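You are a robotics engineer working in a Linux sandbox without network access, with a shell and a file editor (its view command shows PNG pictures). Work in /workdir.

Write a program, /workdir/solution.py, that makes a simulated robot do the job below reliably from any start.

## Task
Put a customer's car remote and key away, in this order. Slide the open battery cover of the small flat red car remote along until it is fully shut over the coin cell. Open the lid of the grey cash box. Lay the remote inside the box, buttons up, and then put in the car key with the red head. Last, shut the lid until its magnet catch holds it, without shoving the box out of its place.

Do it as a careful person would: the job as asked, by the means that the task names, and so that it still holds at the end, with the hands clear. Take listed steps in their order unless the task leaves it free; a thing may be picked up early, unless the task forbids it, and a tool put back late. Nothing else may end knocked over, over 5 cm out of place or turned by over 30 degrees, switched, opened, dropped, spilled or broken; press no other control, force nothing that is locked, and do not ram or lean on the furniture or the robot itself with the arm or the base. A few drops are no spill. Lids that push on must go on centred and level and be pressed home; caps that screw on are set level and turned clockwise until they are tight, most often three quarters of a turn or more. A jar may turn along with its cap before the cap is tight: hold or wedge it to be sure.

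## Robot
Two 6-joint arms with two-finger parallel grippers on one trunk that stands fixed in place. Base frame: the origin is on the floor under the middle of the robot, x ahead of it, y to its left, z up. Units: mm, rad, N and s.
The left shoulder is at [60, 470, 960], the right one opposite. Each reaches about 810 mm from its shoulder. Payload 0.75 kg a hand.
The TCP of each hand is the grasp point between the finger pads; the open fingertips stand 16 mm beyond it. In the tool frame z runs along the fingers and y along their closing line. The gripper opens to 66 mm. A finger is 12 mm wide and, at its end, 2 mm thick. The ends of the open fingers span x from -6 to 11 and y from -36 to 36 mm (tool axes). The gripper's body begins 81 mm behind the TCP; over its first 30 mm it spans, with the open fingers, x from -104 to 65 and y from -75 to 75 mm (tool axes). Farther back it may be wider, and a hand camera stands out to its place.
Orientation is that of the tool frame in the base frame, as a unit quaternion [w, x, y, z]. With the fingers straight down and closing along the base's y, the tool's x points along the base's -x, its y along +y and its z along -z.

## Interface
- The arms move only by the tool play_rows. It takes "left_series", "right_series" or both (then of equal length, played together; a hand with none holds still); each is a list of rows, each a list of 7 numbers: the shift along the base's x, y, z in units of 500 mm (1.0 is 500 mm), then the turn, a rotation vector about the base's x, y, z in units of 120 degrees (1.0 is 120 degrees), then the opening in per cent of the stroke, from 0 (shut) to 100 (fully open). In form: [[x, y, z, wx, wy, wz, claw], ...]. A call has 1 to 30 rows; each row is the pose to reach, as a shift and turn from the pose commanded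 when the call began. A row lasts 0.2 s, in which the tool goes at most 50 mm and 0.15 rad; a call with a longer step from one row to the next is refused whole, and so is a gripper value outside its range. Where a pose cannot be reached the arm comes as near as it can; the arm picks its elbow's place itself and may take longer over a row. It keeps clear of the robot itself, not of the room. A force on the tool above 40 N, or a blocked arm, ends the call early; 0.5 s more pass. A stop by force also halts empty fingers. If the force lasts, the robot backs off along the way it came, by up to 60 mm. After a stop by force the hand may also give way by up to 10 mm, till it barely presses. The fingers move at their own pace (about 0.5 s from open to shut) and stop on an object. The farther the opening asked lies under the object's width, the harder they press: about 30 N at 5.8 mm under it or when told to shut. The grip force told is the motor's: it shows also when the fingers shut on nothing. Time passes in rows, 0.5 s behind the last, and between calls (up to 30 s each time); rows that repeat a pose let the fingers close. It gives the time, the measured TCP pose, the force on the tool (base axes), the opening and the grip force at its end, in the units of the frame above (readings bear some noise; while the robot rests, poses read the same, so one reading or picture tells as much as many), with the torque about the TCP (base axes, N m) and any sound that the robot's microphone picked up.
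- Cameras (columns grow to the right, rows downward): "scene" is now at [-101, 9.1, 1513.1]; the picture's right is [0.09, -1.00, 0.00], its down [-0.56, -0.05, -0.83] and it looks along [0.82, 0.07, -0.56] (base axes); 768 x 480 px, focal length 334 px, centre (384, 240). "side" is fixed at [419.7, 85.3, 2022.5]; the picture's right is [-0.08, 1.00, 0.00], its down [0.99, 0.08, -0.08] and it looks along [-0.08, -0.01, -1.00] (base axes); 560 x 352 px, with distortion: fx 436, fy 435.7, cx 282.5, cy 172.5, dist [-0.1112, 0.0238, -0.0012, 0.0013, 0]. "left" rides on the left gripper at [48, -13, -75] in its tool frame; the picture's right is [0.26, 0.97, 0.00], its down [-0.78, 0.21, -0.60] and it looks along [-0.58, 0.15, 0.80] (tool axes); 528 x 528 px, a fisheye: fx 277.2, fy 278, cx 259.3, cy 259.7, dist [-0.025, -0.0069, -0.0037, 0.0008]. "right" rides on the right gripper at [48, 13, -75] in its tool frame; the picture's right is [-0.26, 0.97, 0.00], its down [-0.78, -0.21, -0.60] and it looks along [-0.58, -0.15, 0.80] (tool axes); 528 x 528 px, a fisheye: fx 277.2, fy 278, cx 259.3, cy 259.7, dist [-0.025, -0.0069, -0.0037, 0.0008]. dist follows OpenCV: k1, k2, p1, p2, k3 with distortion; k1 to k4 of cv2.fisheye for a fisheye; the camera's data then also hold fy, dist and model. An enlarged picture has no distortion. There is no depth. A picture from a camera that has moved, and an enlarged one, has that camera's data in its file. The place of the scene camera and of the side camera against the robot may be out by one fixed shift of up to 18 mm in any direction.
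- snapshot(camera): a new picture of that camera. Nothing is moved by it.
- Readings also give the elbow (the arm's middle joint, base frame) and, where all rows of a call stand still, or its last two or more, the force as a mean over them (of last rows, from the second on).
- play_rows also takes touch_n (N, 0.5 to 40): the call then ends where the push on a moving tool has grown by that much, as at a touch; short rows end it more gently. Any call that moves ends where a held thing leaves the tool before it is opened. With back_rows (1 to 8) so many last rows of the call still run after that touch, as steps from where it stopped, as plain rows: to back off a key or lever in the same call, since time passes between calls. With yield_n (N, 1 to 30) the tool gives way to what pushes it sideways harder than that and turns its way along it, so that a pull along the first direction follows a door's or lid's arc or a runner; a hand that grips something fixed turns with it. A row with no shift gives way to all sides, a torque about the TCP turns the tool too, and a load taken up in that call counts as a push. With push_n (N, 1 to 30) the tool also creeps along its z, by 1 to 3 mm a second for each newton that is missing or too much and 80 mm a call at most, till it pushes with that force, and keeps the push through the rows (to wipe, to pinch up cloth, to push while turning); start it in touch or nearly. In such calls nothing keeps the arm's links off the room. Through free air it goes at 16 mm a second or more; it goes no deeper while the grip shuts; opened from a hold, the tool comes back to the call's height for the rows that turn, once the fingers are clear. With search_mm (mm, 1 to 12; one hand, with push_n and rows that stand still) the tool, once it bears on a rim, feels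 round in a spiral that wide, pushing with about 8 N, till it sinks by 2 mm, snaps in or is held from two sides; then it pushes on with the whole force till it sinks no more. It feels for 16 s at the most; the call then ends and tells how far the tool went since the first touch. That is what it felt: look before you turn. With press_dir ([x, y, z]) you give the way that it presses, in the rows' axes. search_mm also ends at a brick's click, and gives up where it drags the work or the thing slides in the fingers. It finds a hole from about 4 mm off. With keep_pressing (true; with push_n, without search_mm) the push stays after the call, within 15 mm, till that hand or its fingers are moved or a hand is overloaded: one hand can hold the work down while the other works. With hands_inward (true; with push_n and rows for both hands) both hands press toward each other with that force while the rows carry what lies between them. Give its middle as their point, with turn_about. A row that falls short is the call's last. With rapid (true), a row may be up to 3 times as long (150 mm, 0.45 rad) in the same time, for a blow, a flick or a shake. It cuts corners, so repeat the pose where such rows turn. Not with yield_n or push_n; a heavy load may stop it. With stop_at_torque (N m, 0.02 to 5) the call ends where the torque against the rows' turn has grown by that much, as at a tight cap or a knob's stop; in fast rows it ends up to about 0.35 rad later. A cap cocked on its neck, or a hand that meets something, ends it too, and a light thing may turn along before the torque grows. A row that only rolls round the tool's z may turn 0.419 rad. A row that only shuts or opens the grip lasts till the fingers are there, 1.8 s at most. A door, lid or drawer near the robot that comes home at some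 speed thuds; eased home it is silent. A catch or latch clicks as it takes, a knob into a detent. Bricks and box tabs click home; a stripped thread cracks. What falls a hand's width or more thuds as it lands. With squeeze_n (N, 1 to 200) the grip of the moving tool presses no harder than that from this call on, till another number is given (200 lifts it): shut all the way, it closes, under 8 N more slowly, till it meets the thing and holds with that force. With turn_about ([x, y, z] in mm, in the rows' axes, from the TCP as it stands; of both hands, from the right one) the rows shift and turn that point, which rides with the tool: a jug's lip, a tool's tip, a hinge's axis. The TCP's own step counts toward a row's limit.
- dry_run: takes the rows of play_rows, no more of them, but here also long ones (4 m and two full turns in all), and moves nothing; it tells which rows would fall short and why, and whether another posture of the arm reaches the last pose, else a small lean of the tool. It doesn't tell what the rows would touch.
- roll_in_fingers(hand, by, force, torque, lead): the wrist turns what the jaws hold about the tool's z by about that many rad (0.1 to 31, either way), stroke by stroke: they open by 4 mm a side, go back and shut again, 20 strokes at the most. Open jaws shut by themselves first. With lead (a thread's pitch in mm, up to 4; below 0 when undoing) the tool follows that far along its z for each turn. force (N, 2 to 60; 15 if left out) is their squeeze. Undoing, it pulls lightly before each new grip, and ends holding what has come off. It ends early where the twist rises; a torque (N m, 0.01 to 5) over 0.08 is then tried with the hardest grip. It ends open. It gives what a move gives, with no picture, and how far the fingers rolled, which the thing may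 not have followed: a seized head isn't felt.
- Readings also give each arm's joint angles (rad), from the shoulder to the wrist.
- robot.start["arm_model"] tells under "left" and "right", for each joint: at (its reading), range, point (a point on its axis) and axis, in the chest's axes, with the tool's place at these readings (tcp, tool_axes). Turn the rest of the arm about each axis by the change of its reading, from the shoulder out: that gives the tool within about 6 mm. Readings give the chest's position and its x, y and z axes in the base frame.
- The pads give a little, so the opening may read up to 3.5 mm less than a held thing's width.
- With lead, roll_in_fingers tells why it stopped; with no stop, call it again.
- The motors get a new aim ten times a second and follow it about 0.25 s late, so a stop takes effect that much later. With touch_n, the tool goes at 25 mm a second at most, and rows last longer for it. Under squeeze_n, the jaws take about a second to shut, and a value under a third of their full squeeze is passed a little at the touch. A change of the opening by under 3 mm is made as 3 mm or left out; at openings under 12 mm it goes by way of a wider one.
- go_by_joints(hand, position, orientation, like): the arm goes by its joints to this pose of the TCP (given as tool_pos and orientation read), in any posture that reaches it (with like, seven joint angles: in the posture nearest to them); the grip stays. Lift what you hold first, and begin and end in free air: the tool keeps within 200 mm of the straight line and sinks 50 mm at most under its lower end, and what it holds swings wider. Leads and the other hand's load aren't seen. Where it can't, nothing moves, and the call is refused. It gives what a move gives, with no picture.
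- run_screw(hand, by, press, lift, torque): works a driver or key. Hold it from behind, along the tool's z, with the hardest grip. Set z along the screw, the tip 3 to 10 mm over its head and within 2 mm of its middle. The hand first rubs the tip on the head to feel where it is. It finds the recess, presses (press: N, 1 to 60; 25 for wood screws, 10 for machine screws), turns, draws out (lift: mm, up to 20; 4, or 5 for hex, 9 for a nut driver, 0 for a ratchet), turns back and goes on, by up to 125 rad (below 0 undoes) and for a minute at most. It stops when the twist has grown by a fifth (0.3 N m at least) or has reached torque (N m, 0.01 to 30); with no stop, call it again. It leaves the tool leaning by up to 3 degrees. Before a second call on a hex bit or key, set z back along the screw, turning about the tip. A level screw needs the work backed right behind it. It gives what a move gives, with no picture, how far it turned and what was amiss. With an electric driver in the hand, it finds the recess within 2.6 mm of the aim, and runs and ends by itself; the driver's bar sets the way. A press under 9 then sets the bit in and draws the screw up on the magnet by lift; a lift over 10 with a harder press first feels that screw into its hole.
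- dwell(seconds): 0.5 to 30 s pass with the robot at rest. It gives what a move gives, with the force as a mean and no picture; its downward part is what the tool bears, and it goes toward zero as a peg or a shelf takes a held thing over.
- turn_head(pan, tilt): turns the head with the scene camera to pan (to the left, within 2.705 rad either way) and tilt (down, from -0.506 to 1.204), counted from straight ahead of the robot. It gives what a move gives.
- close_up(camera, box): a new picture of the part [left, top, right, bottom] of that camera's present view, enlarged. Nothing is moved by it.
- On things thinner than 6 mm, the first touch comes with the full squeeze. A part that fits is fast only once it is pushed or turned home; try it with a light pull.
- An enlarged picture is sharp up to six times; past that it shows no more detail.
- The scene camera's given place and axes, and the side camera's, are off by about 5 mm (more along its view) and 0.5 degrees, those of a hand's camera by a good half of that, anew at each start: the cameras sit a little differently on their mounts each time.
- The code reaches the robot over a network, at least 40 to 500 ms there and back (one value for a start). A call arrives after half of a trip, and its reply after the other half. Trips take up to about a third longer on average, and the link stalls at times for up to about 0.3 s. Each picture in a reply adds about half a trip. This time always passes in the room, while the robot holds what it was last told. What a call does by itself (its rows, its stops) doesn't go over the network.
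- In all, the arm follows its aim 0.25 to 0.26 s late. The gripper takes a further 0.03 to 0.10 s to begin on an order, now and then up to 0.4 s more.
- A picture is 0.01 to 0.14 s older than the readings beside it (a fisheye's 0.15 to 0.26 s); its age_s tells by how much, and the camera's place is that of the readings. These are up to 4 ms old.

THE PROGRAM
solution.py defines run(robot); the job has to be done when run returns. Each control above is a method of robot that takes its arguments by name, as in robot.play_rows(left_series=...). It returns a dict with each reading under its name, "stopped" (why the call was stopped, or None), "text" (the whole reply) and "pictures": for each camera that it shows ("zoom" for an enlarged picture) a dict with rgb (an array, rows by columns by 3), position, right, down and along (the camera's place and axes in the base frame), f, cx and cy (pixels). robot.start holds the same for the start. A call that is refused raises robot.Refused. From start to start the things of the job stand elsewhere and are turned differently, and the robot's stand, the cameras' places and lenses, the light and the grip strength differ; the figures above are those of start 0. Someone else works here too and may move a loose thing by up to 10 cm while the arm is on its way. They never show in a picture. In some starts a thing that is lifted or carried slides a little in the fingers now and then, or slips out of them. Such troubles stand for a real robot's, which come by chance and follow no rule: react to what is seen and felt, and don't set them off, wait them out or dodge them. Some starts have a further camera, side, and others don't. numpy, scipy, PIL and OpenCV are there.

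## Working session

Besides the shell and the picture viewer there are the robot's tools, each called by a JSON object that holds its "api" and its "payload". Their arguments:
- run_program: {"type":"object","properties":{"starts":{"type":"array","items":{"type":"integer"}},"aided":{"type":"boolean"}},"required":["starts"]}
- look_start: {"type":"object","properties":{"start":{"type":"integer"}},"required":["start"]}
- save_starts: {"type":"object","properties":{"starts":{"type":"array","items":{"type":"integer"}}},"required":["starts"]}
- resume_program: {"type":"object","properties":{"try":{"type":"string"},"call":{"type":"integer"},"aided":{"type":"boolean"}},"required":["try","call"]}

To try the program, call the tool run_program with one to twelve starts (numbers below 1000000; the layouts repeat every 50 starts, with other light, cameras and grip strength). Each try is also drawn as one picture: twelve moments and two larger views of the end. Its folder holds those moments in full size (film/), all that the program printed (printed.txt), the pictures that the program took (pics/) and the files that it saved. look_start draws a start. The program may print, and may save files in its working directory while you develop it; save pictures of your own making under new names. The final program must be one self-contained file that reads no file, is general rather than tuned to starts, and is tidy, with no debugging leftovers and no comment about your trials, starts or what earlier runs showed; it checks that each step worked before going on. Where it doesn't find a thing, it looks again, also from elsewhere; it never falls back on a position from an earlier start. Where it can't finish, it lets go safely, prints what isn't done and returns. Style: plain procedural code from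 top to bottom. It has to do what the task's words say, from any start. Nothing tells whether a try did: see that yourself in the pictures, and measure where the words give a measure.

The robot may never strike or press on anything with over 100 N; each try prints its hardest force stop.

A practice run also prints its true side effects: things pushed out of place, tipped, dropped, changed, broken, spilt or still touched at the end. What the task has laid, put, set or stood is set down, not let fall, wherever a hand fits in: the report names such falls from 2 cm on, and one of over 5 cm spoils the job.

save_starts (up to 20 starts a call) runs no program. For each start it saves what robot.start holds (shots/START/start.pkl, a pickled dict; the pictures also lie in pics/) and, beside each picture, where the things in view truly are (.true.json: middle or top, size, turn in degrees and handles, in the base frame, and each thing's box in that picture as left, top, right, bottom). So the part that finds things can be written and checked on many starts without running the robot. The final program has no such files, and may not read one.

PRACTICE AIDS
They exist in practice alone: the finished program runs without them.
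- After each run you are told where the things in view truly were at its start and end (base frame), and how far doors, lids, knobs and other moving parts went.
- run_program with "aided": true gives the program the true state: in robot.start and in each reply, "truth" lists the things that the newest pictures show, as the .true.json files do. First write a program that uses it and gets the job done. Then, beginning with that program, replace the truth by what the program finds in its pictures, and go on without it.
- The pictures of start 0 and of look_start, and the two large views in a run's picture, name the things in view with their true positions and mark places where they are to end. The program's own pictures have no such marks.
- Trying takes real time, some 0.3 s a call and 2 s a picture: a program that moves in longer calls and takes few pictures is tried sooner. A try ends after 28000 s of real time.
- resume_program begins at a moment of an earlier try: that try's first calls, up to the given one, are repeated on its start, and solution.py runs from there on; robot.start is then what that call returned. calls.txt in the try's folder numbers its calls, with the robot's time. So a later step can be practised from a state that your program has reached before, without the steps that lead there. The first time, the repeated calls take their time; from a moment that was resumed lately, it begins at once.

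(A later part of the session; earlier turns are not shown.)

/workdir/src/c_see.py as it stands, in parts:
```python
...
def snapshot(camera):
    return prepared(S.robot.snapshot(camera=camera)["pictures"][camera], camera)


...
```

View /workdir/runs/073_start338/film.png

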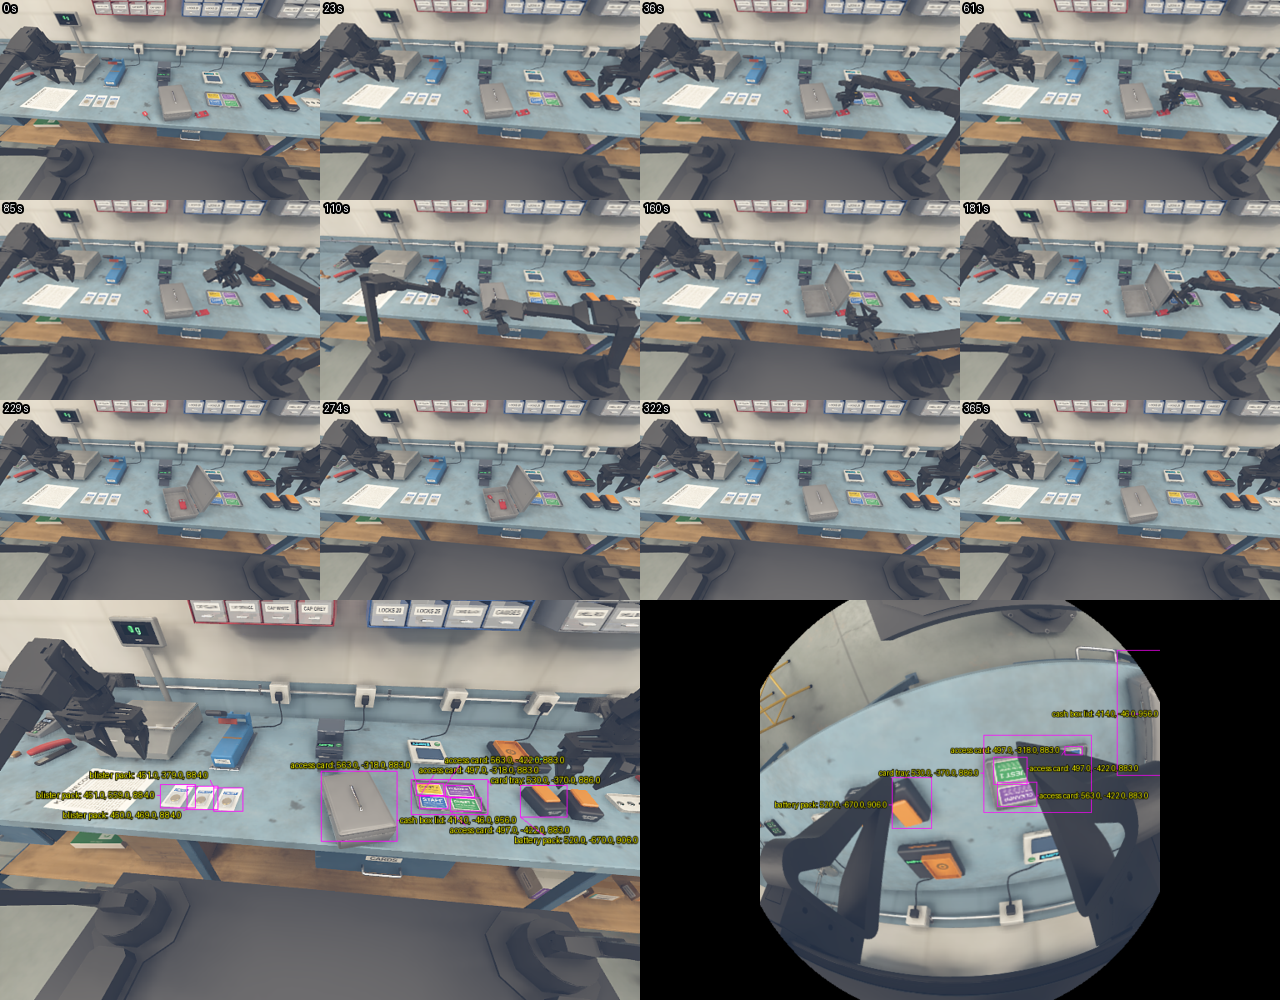

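```bash
cd /workdir && ls runs/073_start338/pics | grep png | tr '\n' ' '; sed -n 60,112p runs/073_start338/calls.txt | tr '\n' ';'; sed -n 110,294p src/b_arm.py
```

```text
000_left.png 000_right.png 000_scene.png 000_side.png 002_scene.png 003_zoom.png 005_left.png 010_right.png 013_scene.png 014_zoom.png 015_scene.png 016_zoom.png 017_zoom.png 018_zoom.png 021_right.png 023_right.png 024_zoom.png 027_right.png 034_right.png 035_zoom.png 038_right.png 051_right.png 052_zoom.png 056_scene.png 057_zoom.png 058_zoom.png 059_zoom.png 063_scene.png 064_right.png 067_right.png 074_left.png 077_left.png 087_right.png 089_right.png 104_scene.png 105_zoom.png 106_scene.png 107_zoom.png 108_zoom.png 110_right.png 113_right.png 124_right.png 130_right.png 133_scene.png 134_zoom.png 135_zoom.png 137_right.png 139_right.png 148_right.png 153_right.png 156_scene.png 157_zoom.png 160_right.png 163_right.png 173_scene.png 174_zoom.png 175_scene.png 176_zoom.png 179_scene.png 180_right.png 182_right.png 195_scene.png 196_zoom.png 60 107.4 s snapshot;61 110.4 s play_rows;62 110.6 s snapshot;63 113.5 s play_rows;64 115.8 s play_rows;65 117.2 s play_rows;66 119.5 s play_rows;67 121.2 s play_rows;68 123.0 s play_rows;69 127.0 s play_rows;70 127.2 s snapshot;71 131.3 s play_rows;72 131.5 s snapshot;73 139.0 s play_rows;74 141.5 s play_rows;75 143.6 s play_rows;76 150.3 s play_rows;77 151.6 s play_rows;78 154.3 s play_rows;79 156.1 s play_rows;80 160.3 s play_rows;81 165.8 s play_rows;82 168.7 s play_rows;83 168.9 s snapshot;84 169.4 s close_up;85 169.8 s snapshot;86 170.3 s close_up;87 171.3 s close_up;88 178.3 s play_rows;89 178.5 s snapshot;90 181.2 s play_rows;91 181.4 s snapshot;92 183.4 s play_rows;93 185.3 s play_rows;94 186.6 s play_rows;95 189.7 s play_rows;96 192.4 s play_rows;97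 197.9 s play_rows;98 201.8 s play_rows;99 206.7 s play_rows;100 206.9 s snapshot;101 212.2 s play_rows;102 214.2 s play_rows;103 216.4 s play_rows;104 218.9 s play_rows;105 219.1 s snapshot;106 225.8 s play_rows;107 229.1 s play_rows;108 229.3 s snapshot;109 229.8 s close_up;110 230.6 s close_up;111 236.5 s play_rows;112 236.7 s snapshot;
def follow(hand, joints, widths, force=None, hold=1, rapid=False):
    """Runs through joint angles, commanding past them for sag, friction and the force wanted.

    Without a force the move is taken to be through free air, and the lag is learnt from it.
    """
    lag = S.lag[hand][0]
    before = read_joints(hand)
    joints = np.unwrap(np.vstack([before, joints]), axis=0)[1:]
    change = joints - np.vstack([before, before, before, joints])[:len(joints)]
    direction = np.sign(change) * (np.abs(change) > 0.001)
    wanted = NO_FORCE if force is None else force
    share = np.minimum(np.arange(1, len(joints) + 1) / min(len(joints), 4), 1)[:, None]
    forces = S.force[hand] + (wanted - S.force[hand]) * share
    command = joints - lag[:, 0] + direction * lag[:, 1] + give(hand, joints, forces)
    command = np.clip(command, JOINT_LOW - (0, 0, 0.1, 0.1, 0.2, 0.06), JOINT_HIGH + (0, 0.02, 0.05, 0.1, 0.06, 0.06))
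    S.force[hand] = wanted
    done = play(hand, command, widths, hold, rapid)
    if done and force is None:
        learn_lag(hand, before, command[-1], direction[-1], np.abs(change[-1]) > 0.006)
    return done


def in_frame(hand):
    """The pose of a hand in the frame of the thing that it works on."""
    (place, frame), (tip, axes) = S.frame[hand], read_pose(hand)
    return (tip - place) @ frame, frame.T @ S.tilt[hand].T @ axes


def move(hand, goals, step, force=None, hold=1, turn_step=0.09):
    """Moves the fingertips in straight lines through goals (tip, axes, opening), step mm a row.

    Goals and force are given in the frame of the thing that the hand works on.
    """
    place, frame = S.frame[hand]
    start = (*read_pose(hand), S.command[hand][2])
    goals = [(place + frame @ tip, S.tilt[hand] @ frame @ axes, width) for tip, axes, width in goals]
    tips, axes, widths = map(np.array, zip(*between(start, goals, step, turn_step)))
    S.box_touched |= gap_to(tips, blocks(without=BLOCK)[1:]).min() < 30
    return follow(hand, joints_for(hand, tips, axes), widths, None if force is None else frame @ force, hold, step > 50)


def stay(hand, width, rows, force=NO_FORCE):
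    """Keeps the fingertips where they are, with the joints relaxed, while opening and force change."""
    widths = np.linspace(S.command[hand][2], width, rows + 1)[1:]
    return follow(hand, np.tile(read_joints(hand), (rows, 1)), widths, S.frame[hand][1] @ force, 2)


def grip(hand, width, rows):
    """Changes the opening alone."""
    place, axes, before = S.command[hand]
    joints = joints_for(hand, place + axes @ S.tip[hand], axes)
    return play(hand, np.tile(joints, (rows, 1)), np.linspace(before, width, rows + 1)[1:], 2, False)


def shift(hand, by, step):
    """Moves the fingertips by a vector from where they are, out of whatever they touch."""
    tip, axes = in_frame(hand)
    return move(hand, [(tip + by, axes, S.command[hand][2])], step, NO_FORCE)


# ---------------------------------------------------------------- keeping clear

def arm_balls(hand, q, width):
    """Middles and radii of the balls that make up an arm, and how far each lies behind the fingertips."""
    elbow, wrist, axes = links(hand, q)
    balls = np.vstack([FINGER_BALLS, FINGER_BALLS * [1, -1, 1, 1], HAND_BALLS, S.load[hand]])
    side = np.r_[np.repeat([0.5, -0.5], len(FINGER_BALLS)), np.zeros(len(balls) - 2 * len(FINGER_BALLS))]
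    local = balls[:, :3] + np.asarray(width)[..., None, None] * side[:, None] * EY + S.tip[hand] + WRIST_TO_TCP * UP
    middles = wrist[..., None, :] + local @ np.swapaxes(axes, -1, -2)
    forearm = wrist[..., None, :] + FOREARM_BALLS[:, :1] * unit(elbow - wrist)[..., None, :]
    return (np.concatenate([middles, forearm], -2), np.r_[balls[:, 3], FOREARM_BALLS[:, 1]],
            np.r_[np.abs(balls[:, 2]), np.full(len(FOREARM_BALLS), 216.0)])


def blocks(lid=None, without=()):
    """What stands on the bench as blocks (middle, axes, half size), with the lid at this angle."""
    lid = S.lid if lid is None else lid
    found = [(vec(1000, 0, BENCH), np.eye(3), vec(290, 2000, 110))]
    for name, (place, axes) in S.things.items():
        if name in without:
            continue
        if name != "box":
            parts = (BLOCK[name], BUTTONS) if name == "remote" else (BLOCK[name],)
            found += [(place + axes @ middle, axes, vec(*half)) for middle, half in parts]
            continue
        for side in (1, -1):
            found.append((place + axes @ vec(side * (BOX_X - 4), 0, RIM / 2), axes, vec(4, BOX_Y, RIM / 2)))
            found.append((place + axes @ vec(0, side * (BOX_Y - 4), RIM / 2), axes, vec(BOX_X, 4, RIM / 2)))
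        for middle, half in (((0, 0, 67), (BOX_X, BOX_Y, 13)), ((0, 0, 85), (54, 4, 5)), ((0, -87, 60), (TAB_X, 4, 4))):
            found.append((place + axes @ on_lid(middle, lid), axes @ about(0, -lid), vec(*half)))
    return found


def gap_to(points, obstacles):
    gap = np.full(points.shape[:-1], np.inf)
    for middle, axes, half in obstacles:
        beyond = np.abs((points - middle) @ axes) - half
        gap = np.minimum(gap, norm(np.maximum(beyond, 0)) + np.minimum(beyond.max(-1), 0))
    return gap


def clearance(hand, q, width, obstacles, other=None, touching=0.0):
    """The least gap round the arm, as a share of the gap that each of its parts should keep.

    The last touching mm of the fingers are left out; other is the other arm's joint angles.
    """
    middles, radii, behind = arm_balls(hand, q, width)
    gap = gap_to(middles, obstacles) - radii
    if other is not None:
        theirs, their_radii, _ = arm_balls(OTHER[hand], other, STROKE / 2)
        apart = np.sum(middles ** 2, -1)[..., None] - 2 * middles @ theirs.T + np.sum(theirs ** 2, -1)
        gap = np.minimum(gap, (np.sqrt(np.maximum(apart, 0)) - their_radii).min(-1) - radii - 12)
    above = middles[..., 2] - radii - BENCH - np.where(behind > 80, 6, -3)
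    return (np.minimum(gap, above) / (3 + 0.09 * behind))[..., behind > touching].min(-1)


def strain(q):
    """A cost for joint angles near their limits and for a stretched arm, very high past the limits."""
    inside = np.minimum(q - JOINT_LOW, JOINT_HIGH - q)
    cost = np.sum(np.maximum(0.3 - inside, 0) ** 2, -1) * 12 + np.maximum(1.1 - q[..., 2], 0) ** 2 * 8
    return cost + 100 * np.sum((inside < 0) * (1 - inside), -1)


def crowding(clear):
    """A cost for a small clearance, very high where the arm may well touch."""
    return np.maximum(1.6 - clear, 0) ** 2 * 2 + 100 * (clear < 0.3)


def joints_at(hand, name, tips, axes):
    """Joint angles for poses given in a thing's frame."""
    place, frame = S.things[name]
    return joints_for(hand, place + tips @ frame.T, frame @ axes)


def path_cost(hand, q, width, obstacles, other=None, touching=0.0):
    """Cost of runs of joint angles; the last but one axis runs along each."""
    cost = strain(q).max(-1) + 100 * (np.abs(np.diff(q, axis=-2)).max((-1, -2)) > 1.2)
    worth = cost < cost.min() + 30
    width = np.broadcast_to(width, q.shape[:-1])
    cost[worth] += crowding(clearance(hand, q[worth], width[worth], obstacles, other, touching).min(-1))
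    cost[~worth] += 100
    return cost


def varied(cost):
    """Costs with some chance added after a failed attempt, so that the next goes another way."""
    return cost + S.chance.random(np.shape(cost)) * min(S.attempt, 4)


def travel(hand, goal, width, obstacles=None):
    """Takes a hand through free air to these joint angles, bulging its way as far as is needed to keep clear."""
    start = read_joints(hand)
    swing, rise, draw, abrupt = combinations((0, -0.3, 0.3), (0, 0.1, 0.2, 0.35, 0.55, 0.8), (0, 0.3, 0.7), (2.5, 6))
    bulge = np.column_stack([swing, -rise - draw / 2, draw, 0 * draw, 0 * draw, 0 * draw])
    t = np.linspace(0, 1, 25)
    progress = np.clip(0.5 + (t - 0.5) * (1 + abrupt[:, None] / 20), 0, 1)
    bulging = np.minimum(abrupt[:, None] * np.minimum(t, 1 - t), 1)
    ways = start + progress[..., None] * (goal - start) + bulging[..., None] * bulge[:, None]
    clear = clearance(hand, ways, width, obstacles or blocks(), read_joints(OTHER[hand]))
    crowded = np.maximum(np.minimum(3, np.minimum(clear[:, :1] + 12 * t, clear[:, -1:] + 12 * (1 - t))) - clear, 0) ** 2
    inside = np.all((ways[..., :3] > JOINT_LOW[:3]) & (ways[..., :3] < JOINT_HIGH[:3]) | (bulge[:, None, :3] == 0), (1, 2))
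    way = ways[np.argmin(crowded.max(1) + 2 * rise + np.abs(swing) + draw + 100 * ~inside)]
    rows = np.r_[0, np.cumsum(np.max(np.abs(np.diff(way, axis=0)) / vec(0.07, 0.07, 0.09, 0.13, 0.13, 0.14), 1) + 1e-6)]
    at = np.linspace(0, rows[-1], int(rows[-1] * (1.6 if len(S.load[hand]) else 1)) + 3)[1:]
    joints = np.column_stack([np.interp(at, rows, q) for q in way.T])
    return follow(hand, joints, np.linspace(S.command[hand][2], width, len(joints)), hold=2)


def go_home(hand):
    """Takes a hand out of the way, clear of the lid whether that is open or shut."""
    obstacles = blocks() + blocks(0.0 if S.lid else None)
    if np.abs(read_joints(hand) - HOME).max() > 0.1 and not travel(hand, HOME, STROKE, obstacles):
        shift(hand, 30 * unit(SHOULDER[hand] + 400 * UP - read_tip(hand)) @ S.frame[hand][1], 45)
        travel(hand, HOME, STROKE, obstacles)
    tip, axes = pose_at(hand, HOME)
    if 25 < norm(read_tip(hand) - tip) < 120:
        place, (x, y, z, w) = tcp_pose(hand, tip, axes)[0], Rotation.from_matrix(axes).as_quat().tolist()
        S.reply = S.robot.go_by_joints(hand=hand, position=place.tolist(), orientation=[w, x, y, z])
        S.command[hand] = (place, axes, S.command[hand][2])


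def approach(hand, name, tip, axes, width):
    """Travels to a pose in a thing's frame, and makes that the thing which the hand works on."""
    S.frame[hand], S.tilt[hand] = S.things[name], np.eye(3)
```

```bash
cd /workdir && mkdir -p v && python3 - <<'EOF'
from PIL import Image, ImageDraw
d='runs/073_start338/pics/'
names=['056_scene','104_scene','106_scene','133_scene','156_scene','173_scene','175_scene','195_scene']
W=Image.new('RGB',(4*400,2*330))
for i,n in enumerate(names):
    im=Image.open(d+n+'.png').crop((330,130,530,295)).resize((400,330),Image.LANCZOS)
    ImageDraw.Draw(im).text((4,4),n,fill='yellow')
    W.paste(im,((i%4)*400,(i//4)*330))
W.save('v/a338.png')
names=['110_right','113_right','124_right','130_right']
W=Image.new('RGB',(4*400,400))
for i,n in enumerate(names):
    im=Image.open(d+n+'.png').resize((400,400),Image.LANCZOS)
    ImageDraw.Draw(im).text((4,4),n,fill='yellow')
    W.paste(im,((i%4)*400,0))
W.save('v/b338.png')
EOF
cat mkdev.sh mkres.sh; sed -n 1,200p dev/harness.py
```

```text
#!/bin/sh
cat src/[a-e]_*.py > solution.py; echo "ONLY = ($1,)" >> solution.py; cat dev/harness.py >> solution.py; python3 -m py_compile solution.py
#!/bin/sh
# mkres.sh steps run call
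sh mkdev.sh $1; python3 -c "
import pickle;print('resumed(%r, %d)'%(pickle.load(open('runs/$2/ckpt.pkl','rb'))[$3],$3))" >> solution.py


# ================================================================ dev harness
import pickle, traceback
np.set_printoptions(suppress=True, precision=1, linewidth=200)
DEV = SimpleNamespace(log=[], pics=[], T={}, short=[], peak=0, n=0, ckpt={}, quiet=False)
def note(*a, short=False):
    t = f"{S.reply.get('clock', 0):5.0f} " + " ".join(str(x) for x in a); DEV.log.append(t)
    if short: DEV.short.append(t.strip())
class Spy:
    def __init__(self, robot): self.r, self.start, self.Refused = robot, robot.start, robot.Refused; self.take(robot.start)
    def take(self, r):
        for t in r.get('truth', []): DEV.T.setdefault(t['name'], {}).update(t)
    def __getattr__(self, name):
        def call(**kw):
            r = getattr(self.r, name)(**kw); self.take(r); DEV.n += 1
            if r.get('stopped'): note('STOP', r['stopped'][:90], short=True)
            for k in r:
                if 'out of reach' in k or 'clear of' in k: note('SHORT', k[:5], r[k][:90], short=True)
            if r.get('heard'): note('HEARD', r['heard'], short=True)
            return r
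        return call
def true_state():
    T = DEV.T
    if 'cash box lid' not in T: return ''
    g = lambda n, k: T.get(n, {}).get(k)
    return f"lid {g('cash box lid','now')} piv {g('cash box lid','pivot')} cov {g('red car remote battery cover','now')} rem {g('red car remote','centre')} key {g('car key','centre')}"
def keep(tag, picture, hand=None, **more):
    DEV.pics.append((tag, {k: v for k, v in picture.items() if k not in ('red', 'is_red', 'light', 'warm', 'clear')},
                     dict({k: v for k, v in S.reply.items() if k != 'pictures'}, T=pickle.loads(pickle.dumps(DEV.T)), tip=S.tip, hand=hand, lid=S.lid,
                          frame=S.frame.get(hand), tilt=S.tilt.get(hand), things=dict(S.things), **more)))
def wrapped(name, after):
    f = globals()[name]
    def g(*a, **k):
        r = f(*a, **k); after(r, *a, **k); return r
    g.__name__ = name; globals()[name] = g
def hand_txt(h): return f"{h[0]} at {in_frame(h)[0]} w{read_width(h):.1f} g{S.reply[h+'_grip_force']:.0f} F{np.round(vec(*S.reply[h+'_contact_force'])@S.frame[h][1]).astype(int)}"
wrapped('move', lambda r, h, goals, *a, **k: note(' move', hand_txt(h), 'e', in_frame(h)[0] - goals[-1][0]))
wrapped('stay', lambda r, h, *a, **k: note(' stay', hand_txt(h)))
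wrapped('grip', lambda r, h, *a, **k: note(' grip', a[0], hand_txt(h)))
wrapped('travel', lambda r, h, goal, *w: note(' travel', h[0], 'e', read_tip(h) - pose_at(h, goal)[0], 'q', np.round(goal, 2).tolist()))
wrapped('fit', lambda r, *a, **k: setattr(DEV, 'q', r[2]))
wrapped('snapshot', lambda r, cam: setattr(DEV, 'pic', r))
def after_sight(r, h, name, within=0, lid=0.0):
    keep(f"{len(DEV.pics)}_{name}", DEV.pic, h, name=name, seen_lid=lid)
    note(f'sight#{len(DEV.pics)-1}', name, 'ok' if r is not None else 'NONE', f"q{DEV.pic.get('quality', 0):.2f} lid{DEV.pic.get('lid', 0) / DEG:.0f}", 'd', S.frame[h][0] - S.things.get(name, S.frame[h])[0], 'tilt', rotvec_of(S.tilt[h]) / DEG, 'tip', in_frame(h)[0], short=r is None)
wrapped('sight', after_sight)
def after_survey(r, names):
    keep(f"{len(DEV.pics)}_scene", S.view)
    DEV.ckpt[DEV.n] = pickle.dumps({k: v for k, v in vars(S).items() if k not in ('robot', 'reply', 'view', 'cover_gap')})
    note(f'survey#{len(DEV.pics)-1} @{DEV.n}', {n[0]: [*np.round(S.things[n][0][:2]).astype(int).tolist(), round(yaw_of(S.things[n][1]) / DEG)] for n in names}, 'lid', round(S.lid / DEG), '|', true_state())
wrapped('survey', after_survey)
def peek(tag):
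    keep(f"{len(DEV.pics)}_{tag}", S.robot.snapshot(camera='scene')['pictures']['scene']); return true_state()
for n in ('drag', 'carry'): wrapped(n, lambda r, name, plan, n=n: note(n, name, plan.hand[0], f'c{plan.cost:.0f}', r, short=True))
for n in ('hold_box', 'break_catch'): wrapped(n, lambda r, h, p, *_, n=n: note(n, h[0], r, DEV.flicks, peek(n).split(' piv')[0], short=True))
DEV.flicks = 0
wrapped('move', lambda r, h, goals, step, *a, **k: setattr(DEV, 'flicks', DEV.flicks + (step > 100)))
wrapped('plan_opening', lambda r: DEV.quiet or note('plan', round(r[0], 1), r[1], 'hold', r[2].point, r[2].axes[:, 2] * 10, 'tab', r[3].x, r[3].axes[:, 2] * 10, 'way', r[4][:3], r[4][3:] / DEG))
_bbp = better_box_pose
def better_box_pose():
    DEV.quiet = True; r = _bbp(); DEV.quiet = False; return r
def after_cover(r, close, *pose):
    keep(f"{len(DEV.pics)}_zoom", close, pose=pose); note('cover', round(r, 1), DEV.T.get('red car remote battery cover', {}).get('now'), short=True)
wrapped('cover_gap', after_cover)
wrapped('seen_ajar', lambda r, h: note('ajar', round(r / DEG), peek('ajar').split(' piv')[0], short=True))
wrapped('move_box', lambda r, p, a: note('move_box off', (S.things['box'][0] - p)[:2], round(yaw_of(a.T @ S.things['box'][1]) / DEG, 1), short=True))
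def timed(what, step):
    def g():
        r = step(); b = DEV.T['cash box']; note('==', what.split()[0][:4] + '-' + what.split()[2][:3], r, f"[{b['centre'][0]:.0f} {b['centre'][1]:.0f} {b['yaw']:.0f}]", short=True); return r
    return what, g
STEPS = [timed(*s) for i, s in enumerate(STEPS) if i in ONLY]
real_run = run
def resumed(state, n):
    global set_up, align_head_camera
    def set_up(robot):
        vars(S).update(pickle.loads(state)); S.robot, S.reply, S.attempt = robot, robot.start, 0; DEV.n = n
    align_head_camera = lambda: None
def box_truth():
    b = DEV.T.get('cash box', {}); l = DEV.T.get('cash box lid', {})
    return f"box {b.get('centre')} lid {l.get('now')} piv {l.get('pivot')} axis {l.get('axis')}"
def watch(hand, tag):
    for h in (hand, OTHER[hand]): keep(f"{len(DEV.pics)}_{tag}", S.robot.snapshot(camera=h)['pictures'][h], h)
    peek(tag); note(f'  watch#{len(DEV.pics)-3}', tag, box_truth(), '|', hand_txt(OTHER[hand]))
def run(robot):
    try: real_run(Spy(robot))
    except Exception: DEV.short.append(traceback.format_exc()[-600:])
    open('log.txt', 'w').write("\n".join(DEV.log) + "\n"); pickle.dump(DEV.pics, open('log.pkl', 'wb')); pickle.dump(DEV.ckpt, open('ckpt.pkl', 'wb'))
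    print("; ".join(DEV.short))
wrapped('box_is_elsewhere', lambda r: r and note('ELSEWHERE', short=True))
```

View /workdir/v/a338.png

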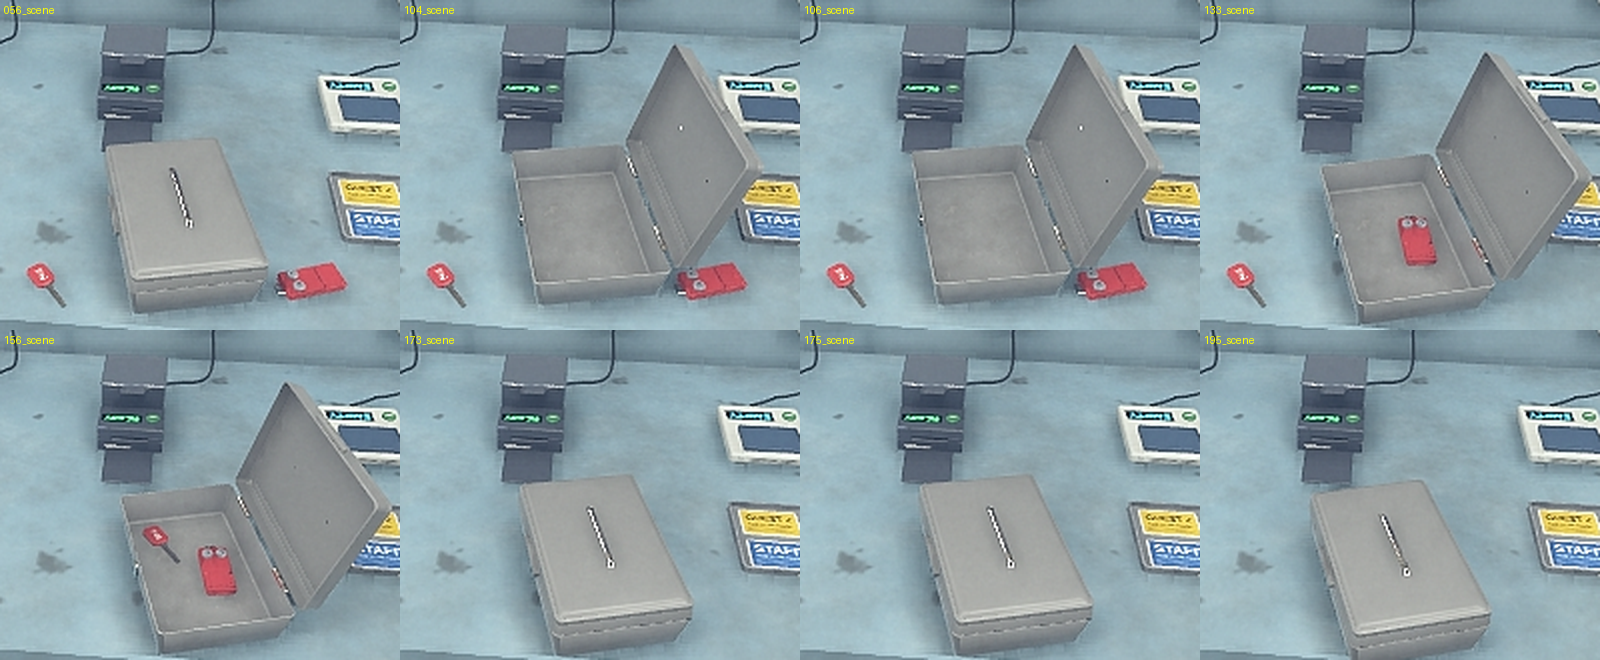

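View /workdir/v/b338.png

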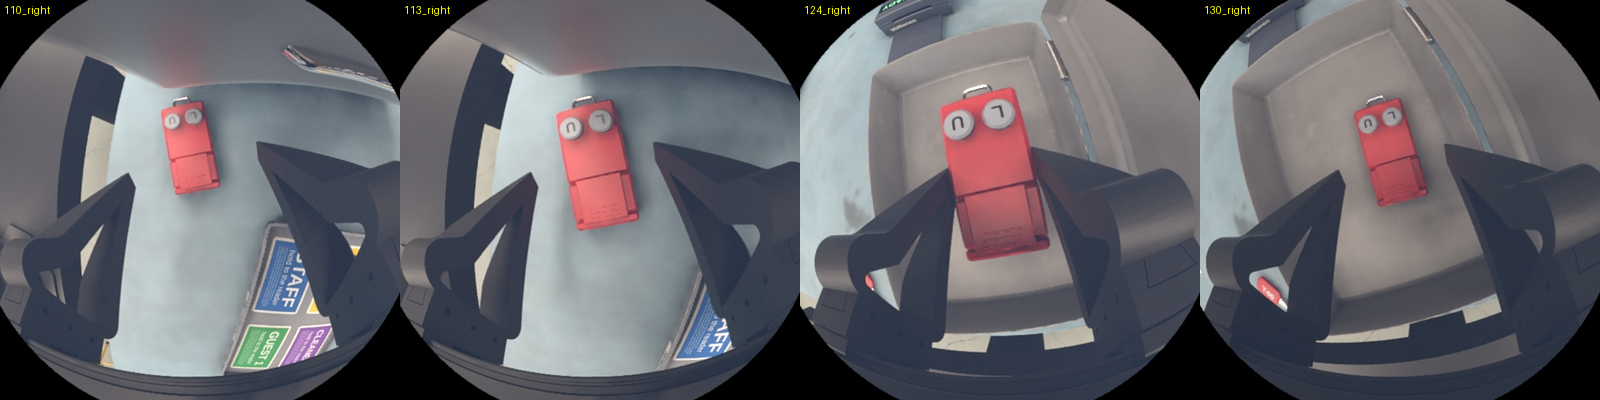

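```bash
cd /workdir && cp solution.py dev/final_B.py && cat > solution.py <<'EOF'
def run(robot):
    r = robot.snapshot(camera="scene")
    for t in r.get("truth", []):
        if "cash box" in t["name"]:
            print(t["name"], t.get("centre"), t.get("yaw"), t.get("now"))
    print(r["right_tool_pos"], r["right_joint angles"], r["right_contact_force"])
EOF
```

```text
(no output)
```

{"api": "resume_program", "payload": {"try": "073_start338", "call": 96, "aided": true}}

```text
start 338: the program crashed; ended at 193 s after 1 calls; force stops 0; side effects: remote red is still touched; picture: runs/074_start338/film.png
truly, at the start (base frame, mm): red car remote battery cover middle [384.0, -208.0, 894.0], slid to 24.0 (shut 0.0, open 24.0); cash box lid middle [445.0, -29.0, 956.0], turned to -0.0 degrees (shut 0.0, open 105.0); red car remote middle [384.0, -209.0, 886.0], turned -161.0 degrees; car key middle [346.0, 129.0, 883.0], turned -140.0 degrees; blister pack middle [450.0, 469.0, 884.0], turned -87.0 degrees; blister pack middle [451.0, 559.0, 884.0], turned -91.0 degrees; blister pack middle [451.0, 379.0, 884.0], turned -88.0 degrees; access card middle [497.0, -422.0, 883.0], turned -91.0 degrees; access card middle [497.0, -318.0, 883.0], turned -91.0 degrees; card tray middle [530.0, -370.0, 886.0], turned -90.0 degrees; coin cell middle [391.0, -230.0, 890.0], turned -161.0 degrees; access card middle [563.0, -422.0, 883.0], turned -89.0 degrees; battery pack middle [520.0, -670.0, 906.0], turned -82.0 degrees; red car remote unlock button middle [367.0, -189.0, 896.0], slid to -0.0 (shut 0.0, open 2.0); red car remote lock button middle [385.0, -183.0, 896.0], slid to -0.0 (shut 0.0, open 2.0); access card middle [563.0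, -318.0, 883.0], turned -90.0 degrees
truly, at the end (base frame, mm): red car remote battery cover middle [397.0, -244.0, 972.0], slid to 0.0 (shut 0.0, open 24.0); cash box lid middle [485.0, -165.0, 1014.0], turned to 105.0 degrees (shut 0.0, open 105.0); red car remote middle [390.0, -222.0, 964.0], turned -161.0 degrees; cash box top [458.0, -38.0, 884.0], turned -168.0 degrees; car key middle [346.0, 129.0, 883.0], turned -140.0 degrees; red car remote unlock button middle [373.0, -203.0, 974.0], slid to -0.0 (shut 0.0, open 2.0); red car remote lock button middle [391.0, -196.0, 973.0], slid to -0.0 (shut 0.0, open 2.0); access card middle [497.0, -318.0, 883.0], turned -91.0 degrees; access card middle [563.0, -318.0, 883.0], turned -90.0 degrees; card tray middle [530.0, -370.0, 886.0], turned -90.0 degrees; cash box middle [458.0, -38.0, 906.0], turned -168.0 degrees; electronics bench cards drawer middle [426.0, -150.0, 758.0], slid to 0.0 (shut 0.0, open 330.0); access card middle [497.0, -422.0, 883.0], turned -91.0 degrees; access card middle [563.0, -422.0, 883.0], turned -89.0 degrees; blister pack middle [450.0, 469.0, 884.0], turned -87.0 degrees; blister pack middle [451.0, 559.0, 884.0], turned -91.0 degrees
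truly, parts that move: red car remote battery cover slides from 0 (shut) to 24 (open) mm: 24 at the start, 0 to 24 on the way, 0 at the end; cash box lid turns from 0 (shut) to 105 (open) degrees: -0 at the start, -0 to 105 on the way, 105 at the end; red car remote unlock button slides from 0 (shut) to 2 (open) mm: -0 at the start, -0 to -0 on the way, -0 at the end; red car remote lock button slides from 0 (shut) to 2 (open) mm: -0 at the start, -0 to -0 on the way, -0 at the end; label printer print button slides from 0 (shut) to 2 (open) mm: -0 at the start, -0 to -0 on the way, -0 at the end; electronics bench cards drawer slides from 0 (shut) to 330 (open) mm: 0 at the start, 0 to 0 on the way, 0 at the end; label printer lid turns from 0 (shut) to 100 (open) degrees: -0 at the start, -0 to -0 on the way, -0 at the end
cash box lid [485.0, -165.0, 1014.0] None 105.0
cash box None -168.0 None
cash box [458.0, -38.0, 906.0] -168.0 None
Traceback (most recent call last):
  File "solution.py", line 6, in run
    print(r["right_tool_pos"], r["right_joint angles"], r["right_contact_force"])
          ~^^^^^^^^^^^^^^^^^^
KeyError: 'right_tool_pos'
```

{"api": "resume_program", "payload": {"try": "073_start338", "call": 99, "aided": true}}

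```text
start 338: the program crashed; ended at 207 s after 1 calls; force stops 0; side effects: remote red is still touched; picture: runs/075_start338/film.png
truly, at the start (base frame, mm): red car remote battery cover middle [384.0, -208.0, 894.0], slid to 24.0 (shut 0.0, open 24.0); cash box lid middle [445.0, -29.0, 956.0], turned to -0.0 degrees (shut 0.0, open 105.0); red car remote middle [384.0, -209.0, 886.0], turned -161.0 degrees; car key middle [346.0, 129.0, 883.0], turned -140.0 degrees; blister pack middle [450.0, 469.0, 884.0], turned -87.0 degrees; blister pack middle [451.0, 559.0, 884.0], turned -91.0 degrees; blister pack middle [451.0, 379.0, 884.0], turned -88.0 degrees; access card middle [497.0, -422.0, 883.0], turned -91.0 degrees; access card middle [497.0, -318.0, 883.0], turned -91.0 degrees; card tray middle [530.0, -370.0, 886.0], turned -90.0 degrees; coin cell middle [391.0, -230.0, 890.0], turned -161.0 degrees; access card middle [563.0, -422.0, 883.0], turned -89.0 degrees; battery pack middle [520.0, -670.0, 906.0], turned -82.0 degrees; red car remote unlock button middle [367.0, -189.0, 896.0], slid to -0.0 (shut 0.0, open 2.0); red car remote lock button middle [385.0, -183.0, 896.0], slid to -0.0 (shut 0.0, open 2.0); access card middle [563.0, -318.0, 883.0], turned -90.0 degrees
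truly, at the end (base frame, mm): red car remote battery cover middle [428.0, -48.0, 976.0], slid to -0.0 (shut 0.0, open 24.0); cash box lid middle [474.0, -152.0, 1014.0], turned to 105.0 degrees (shut 0.0, open 105.0); red car remote middle [451.0, -46.0, 968.0], turned 95.0 degrees; cash box top [464.0, -22.0, 884.0], turned -175.0 degrees; car key middle [346.0, 129.0, 883.0], turned -140.0 degrees; red car remote unlock button middle [474.0, -34.0, 978.0], slid to -0.0 (shut 0.0, open 2.0); red car remote lock button middle [475.0, -53.0, 979.0], slid to -0.0 (shut 0.0, open 2.0); cash box middle [464.0, -22.0, 906.0], turned -175.0 degrees; electronics bench cards drawer middle [426.0, -150.0, 758.0], slid to 0.0 (shut 0.0, open 330.0); access card middle [497.0, -318.0, 883.0], turned -91.0 degrees; label printer print button middle [735.0, 14.0, 933.0], slid to -0.0 (shut 0.0, open 2.0); blister pack middle [450.0, 469.0, 884.0], turned -87.0 degrees; blister pack middle [451.0, 559.0, 884.0], turned -91.0 degrees; blister pack middle [451.0, 379.0, 884.0], turned -88.0 degrees; card tray middle [530.0, -370.0, 886.0], turned -90.0 degrees; label printer middle [750.0, 50.0, 922.0], turned -90.0 degrees
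truly, parts that move: red car remote battery cover slides from 0 (shut) to 24 (open) mm: 24 at the start, 0 to 24 on the way, -0 at the end; cash box lid turns from 0 (shut) to 105 (open) degrees: -0 at the start, -0 to 105 on the way, 105 at the end; red car remote unlock button slides from 0 (shut) to 2 (open) mm: -0 at the start, -0 to -0 on the way, -0 at the end; red car remote lock button slides from 0 (shut) to 2 (open) mm: -0 at the start, -0 to -0 on the way, -0 at the end; electronics bench cards drawer slides from 0 (shut) to 330 (open) mm: 0 at the start, 0 to 0 on the way, 0 at the end; label printer print button slides from 0 (shut) to 2 (open) mm: -0 at the start, -0 to -0 on the way, -0 at the end
cash box lid [474.0, -152.0, 1014.0] None 105.0
cash box None -175.0 None
cash box [464.0, -22.0, 906.0] -175.0 None
Traceback (most recent call last):
  File "solution.py", line 6, in run
    print(r["right_tool_pos"], r["right_joint angles"], r["right_contact_force"])
          ~^^^^^^^^^^^^^^^^^^
KeyError: 'right_tool_pos'
```

```bash
cd /workdir && cat > solution.py <<'EOF'
def run(robot):
    r = robot.dwell(seconds=0.5)
    print(r["right_tool_pos"], r["right_orientation"], r["right_joint angles"], r["right_contact_force"])
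    robot.snapshot(camera="scene"); robot.snapshot(camera="side"); robot.snapshot(camera="right")
EOF
sed -n 1,110p src/b_arm.py
```

```text
# ---------------------------------------------------------------- moving the arms

def joints_for(hand, tip, axes):
    """Joint angles for fingertip poses; where one is out of reach the elbow comes out just past its limit."""
    wrist = tip - apply(axes, S.tip[hand] + WRIST_TO_TCP * UP) - SHOULDER[hand]
    swing = np.arctan2(wrist[..., 1], wrist[..., 0])
    lean = np.arctan2(norm(wrist[..., :2]), wrist[..., 2])
    d = np.clip(norm(wrist), 10, UPPER_ARM + FOREARM - 5.5)
    upper = lean - np.arccos((UPPER_ARM ** 2 + d * d - FOREARM ** 2) / (2 * UPPER_ARM * d))
    lower = lean + np.arccos((FOREARM ** 2 + d * d - UPPER_ARM ** 2) / (2 * FOREARM * d))
    m = about(1, -lower) @ about(2, -swing) @ axes
    return np.stack([swing, upper, lower - upper, np.arctan2(m[..., 1, 2], m[..., 0, 2]),
                     np.arccos(np.clip(m[..., 2, 2], -1, 1)), np.arctan2(m[..., 2, 1], -m[..., 2, 0])], -1)


def links(hand, q):
    """Elbow, wrist and tool axes at these joint angles."""
    base = about(2, q[..., 0])
    lower = base @ about(1, q[..., 1] + q[..., 2])
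    elbow = SHOULDER[hand] + UPPER_ARM * (base @ about(1, q[..., 1]))[..., 2]
    return elbow, elbow + FOREARM * lower[..., 2], lower @ about(2, q[..., 3]) @ about(1, q[..., 4]) @ about(2, q[..., 5])


def pose_at(hand, q):
    _, wrist, axes = links(hand, q)
    return wrist + apply(axes, S.tip[hand] + WRIST_TO_TCP * UP), axes


def tcp_pose(hand, tip, axes):
    return tip - axes @ S.tip[hand], axes


def read_pose(hand):
    w, x, y, z = S.reply[hand + "_orientation"]
    axes = Rotation.from_quat([x, y, z, w]).as_matrix()
    return vec(*S.reply[hand + "_tool_pos"]) + axes @ S.tip[hand], axes


def read_tip(hand):
    return read_pose(hand)[0]


def read_joints(hand):
    return joints_for(hand, *read_pose(hand))


def read_width(hand):
    return S.reply[hand + "_width"]


def between(start, goals, step, turn_step):
    """Poses (tip, axes, opening) through the goals, no farther apart than the steps."""
    poses = []
    for goal in goals:
        (p, axes, width), (p2, axes2, width2) = start, goal
        w = rotvec_of(axes2 @ axes.T)
        n = int(max(norm(p2 - p) / step, norm(w) / turn_step)) + 1
        poses += [(p + (p2 - p) * k, turn(w * k) @ axes, width + (width2 - width) * k) for k in np.arange(1, n + 1) / n]
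        start = goal
    return poses


def play(hand, joints, widths, hold, rapid):
    """Commands these joint angles and openings, one a row. False if the robot stopped early."""
    pace = 3 if rapid else 1
    poses = between(S.command[hand], zip(*tcp_pose(hand, *pose_at(hand, joints)), widths), 48 * pace, 0.145 * pace)
    poses += poses[-1:] * hold
    while poses:
        p0, axes0, _ = begun = S.command[hand]
        count = 1
        while count < min(30, len(poses)) and norm(rotvec_of(poses[count][1] @ axes0.T)) < 2:
            count += 1
        part, poses = poses[:count], poses[count:]
        rows = [np.r_[(p - p0) / 500, rotvec_of(a @ axes0.T) / (120 * DEG), min(100 * w / STROKE, 100) * (w > 12)].tolist()
                for p, a, w in part]
        S.reply = S.robot.play_rows(**{hand + "_series": rows}, rapid=rapid)
        S.heard += " " + str(S.reply.get("heard"))
        S.command[hand] = part[-1]
        short = re.search(r"out of reach.*?row (\d+).*?short by ([\d.]+) mm", S.reply["text"])
        if S.reply["stopped"] and "commanded pose" in S.reply["stopped"]:
            for each in HANDS:
                S.command[each], S.force[each] = (*tcp_pose(each, *read_pose(each)), S.command[each][2]), NO_FORCE
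            return False
        if short:
            last, (p, axes, width) = ([begun] + part)[int(short[1]) - 1:int(short[1]) + 1]
            S.command[hand] = (p - float(short[2]) * unit(p - last[0]), axes, width)
            return False
    return True


def give(hand, q, force):
    """How far the soft joints must be commanded past q for the fingertips to push with force."""
    moved = pose_at(hand, q[..., None, :] + 1e-4 * np.eye(6))[0] - pose_at(hand, q)[0][..., None, :]
    return apply(moved / 1e-4, force) / STIFFNESS


def learn_lag(hand, before, command, direction, moving):
    """Updates each joint's sag and friction from where it came to rest (a Kalman step)."""
    lag, spread = S.lag[hand]
    now = read_joints(hand)
    travelled = np.abs(now - before)
    for j in range(6):
        spread[j] += np.diag([(0.01 * travelled[[1, 2, 4, j]].sum()) ** 2 + 1e-7, 1e-7])
        if moving[j] and direction[j] * (now[j] - before[j]) > 0.006:
            h = vec(1, -direction[j])
            gain = spread[j] @ h / (h @ spread[j] @ h + 2e-6)
            lag[j] += gain * np.clip(now[j] - command[j] - h @ lag[j], -0.015, 0.015)
            spread[j] -= np.outer(gain, h @ spread[j])
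```

{"api": "resume_program", "payload": {"try": "073_start338", "call": 97, "aided": true}}

```text
start 338: the program ran to its end; ended at 200 s after 4 calls; force stops 0; side effects: remote red is still touched; picture: runs/076_start338/film.png
truly, at the start (base frame, mm): red car remote battery cover middle [384.0, -208.0, 894.0], slid to 24.0 (shut 0.0, open 24.0); cash box lid middle [445.0, -29.0, 956.0], turned to -0.0 degrees (shut 0.0, open 105.0); red car remote middle [384.0, -209.0, 886.0], turned -161.0 degrees; car key middle [346.0, 129.0, 883.0], turned -140.0 degrees; blister pack middle [450.0, 469.0, 884.0], turned -87.0 degrees; blister pack middle [451.0, 559.0, 884.0], turned -91.0 degrees; blister pack middle [451.0, 379.0, 884.0], turned -88.0 degrees; access card middle [497.0, -422.0, 883.0], turned -91.0 degrees; access card middle [497.0, -318.0, 883.0], turned -91.0 degrees; card tray middle [530.0, -370.0, 886.0], turned -90.0 degrees; coin cell middle [391.0, -230.0, 890.0], turned -161.0 degrees; access card middle [563.0, -422.0, 883.0], turned -89.0 degrees; battery pack middle [520.0, -670.0, 906.0], turned -82.0 degrees; red car remote unlock button middle [367.0, -189.0, 896.0], slid to -0.0 (shut 0.0, open 2.0); red car remote lock button middle [385.0, -183.0, 896.0], slid to -0.0 (shut 0.0, open 2.0); access card middle [563.0, -318.0, 883.0], turned -90.0 degrees
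truly, at the end (base frame, mm): red car remote battery cover middle [262.0, -174.0, 1053.0], slid to 0.0 (shut 0.0, open 24.0); cash box lid middle [474.0, -152.0, 1014.0], turned to 105.0 degrees (shut 0.0, open 105.0); red car remote middle [252.0, -174.0, 1031.0], turned -54.0 degrees; cash box top [464.0, -22.0, 884.0], turned -175.0 degrees; car key middle [346.0, 129.0, 883.0], turned -140.0 degrees; red car remote unlock button middle [237.0, -192.0, 1017.0], slid to -0.0 (shut 0.0, open 2.0); red car remote lock button middle [226.0, -177.0, 1022.0], slid to -0.0 (shut 0.0, open 2.0); cash box middle [464.0, -22.0, 906.0], turned -175.0 degrees; blister pack middle [450.0, 469.0, 884.0], turned -87.0 degrees; access card middle [497.0, -318.0, 883.0], turned -91.0 degrees; blister pack middle [451.0, 559.0, 884.0], turned -91.0 degrees; electronics bench cards drawer middle [426.0, -150.0, 758.0], slid to 0.0 (shut 0.0, open 330.0); blister pack middle [451.0, 379.0, 884.0], turned -88.0 degrees; card tray middle [530.0, -370.0, 886.0], turned -90.0 degrees; access card middle [563.0, -318.0, 883.0], turned -90.0 degrees; access card middle [497.0, -422.0, 883.0], turned -91.0 degrees
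truly, parts that move: red car remote battery cover slides from 0 (shut) to 24 (open) mm: 24 at the start, 0 to 24 on the way, 0 at the end; cash box lid turns from 0 (shut) to 105 (open) degrees: -0 at the start, -0 to 105 on the way, 105 at the end; red car remote unlock button slides from 0 (shut) to 2 (open) mm: -0 at the start, -0 to -0 on the way, -0 at the end; red car remote lock button slides from 0 (shut) to 2 (open) mm: -0 at the start, -0 to -0 on the way, -0 at the end; electronics bench cards drawer slides from 0 (shut) to 330 (open) mm: 0 at the start, 0 to 0 on the way, 0 at the end
[252.5, -181.2, 1045.2] [0.034, -0.275, 0.944, 0.178] [0.829, -0.204, 0.0, 1.888, 0.288, 1.222, 0.194] [-6.1, -8.7, -2.8]
```

{"api": "resume_program", "payload": {"try": "073_start338", "call": 98, "aided": true}}

```text
start 338: the program ran to its end; ended at 204 s after 4 calls; force stops 0; side effects: remote red is still touched; picture: runs/077_start338/film.png
truly, at the start (base frame, mm): red car remote battery cover middle [384.0, -208.0, 894.0], slid to 24.0 (shut 0.0, open 24.0); cash box lid middle [445.0, -29.0, 956.0], turned to -0.0 degrees (shut 0.0, open 105.0); red car remote middle [384.0, -209.0, 886.0], turned -161.0 degrees; car key middle [346.0, 129.0, 883.0], turned -140.0 degrees; blister pack middle [450.0, 469.0, 884.0], turned -87.0 degrees; blister pack middle [451.0, 559.0, 884.0], turned -91.0 degrees; blister pack middle [451.0, 379.0, 884.0], turned -88.0 degrees; access card middle [497.0, -422.0, 883.0], turned -91.0 degrees; access card middle [497.0, -318.0, 883.0], turned -91.0 degrees; card tray middle [530.0, -370.0, 886.0], turned -90.0 degrees; coin cell middle [391.0, -230.0, 890.0], turned -161.0 degrees;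 access card middle [563.0, -422.0, 883.0], turned -89.0 degrees; battery pack middle [520.0, -670.0, 906.0], turned -82.0 degrees; red car remote unlock button middle [367.0, -189.0, 896.0], slid to -0.0 (shut 0.0, open 2.0); red car remote lock button middle [385.0, -183.0, 896.0], slid to -0.0 (shut 0.0, open 2.0); access card middle [563.0, -318.0, 883.0], turned -90.0 degrees
truly, at the end (base frame, mm): red car remote battery cover middle [275.0, -99.0, 1075.0], slid to 0.0 (shut 0.0, open 24.0); cash box lid middle [474.0, -152.0, 1014.0], turned to 105.0 degrees (shut 0.0, open 105.0); red car remote middle [293.0, -103.0, 1060.0], turned 50.0 degrees; cash box top [464.0, -22.0, 884.0], turned -175.0 degrees; car key middle [346.0, 129.0, 883.0], turned -140.0 degrees; red car remote unlock button middle [319.0, -112.0, 1061.0], slid to -0.0 (shut 0.0, open 2.0); red car remote lock button middle [308.0, -124.0, 1052.0], slid to -0.0 (shut 0.0, open 2.0); cash box middle [464.0, -22.0, 906.0], turned -175.0 degrees; blister pack middle [450.0, 469.0, 884.0], turned -87.0 degrees; blister pack middle [451.0, 559.0, 884.0], turned -91.0 degrees; blister pack middle [451.0, 379.0, 884.0], turned -88.0 degrees; electronics bench cards drawer middle [426.0, -150.0, 758.0], slid to 0.0 (shut 0.0, open 330.0); access card middle [497.0, -318.0, 883.0], turned -91.0 degrees; card tray middle [530.0, -370.0, 886.0], turned -90.0 degrees; access card middle [497.0, -422.0, 883.0], turned -91.0 degrees
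truly, parts that move: red car remote battery cover slides from 0 (shut) to 24 (open) mm: 24 at the start, 0 to 24 on the way, 0 at the end; cash box lid turns from 0 (shut) to 105 (open) degrees: -0 at the start, -0 to 105 on the way, 105 at the end; red car remote unlock button slides from 0 (shut) to 2 (open) mm: -0 at the start, -0 to -0 on the way, -0 at the end; red car remote lock button slides from 0 (shut) to 2 (open) mm: -0 at the start, -0 to -0 on the way, -0 at the end; electronics bench cards drawer slides from 0 (shut) to 330 (open) mm: 0 at the start, 0 to 0 on the way, 0 at the end
[285.2, -117.2, 1073.1] [-0.2, 0.899, -0.368, 0.126] [1.107, -0.08, 0.0, 1.695, -0.244, 1.11, -1.197] [-2.9, -7.3, -1.1]
```

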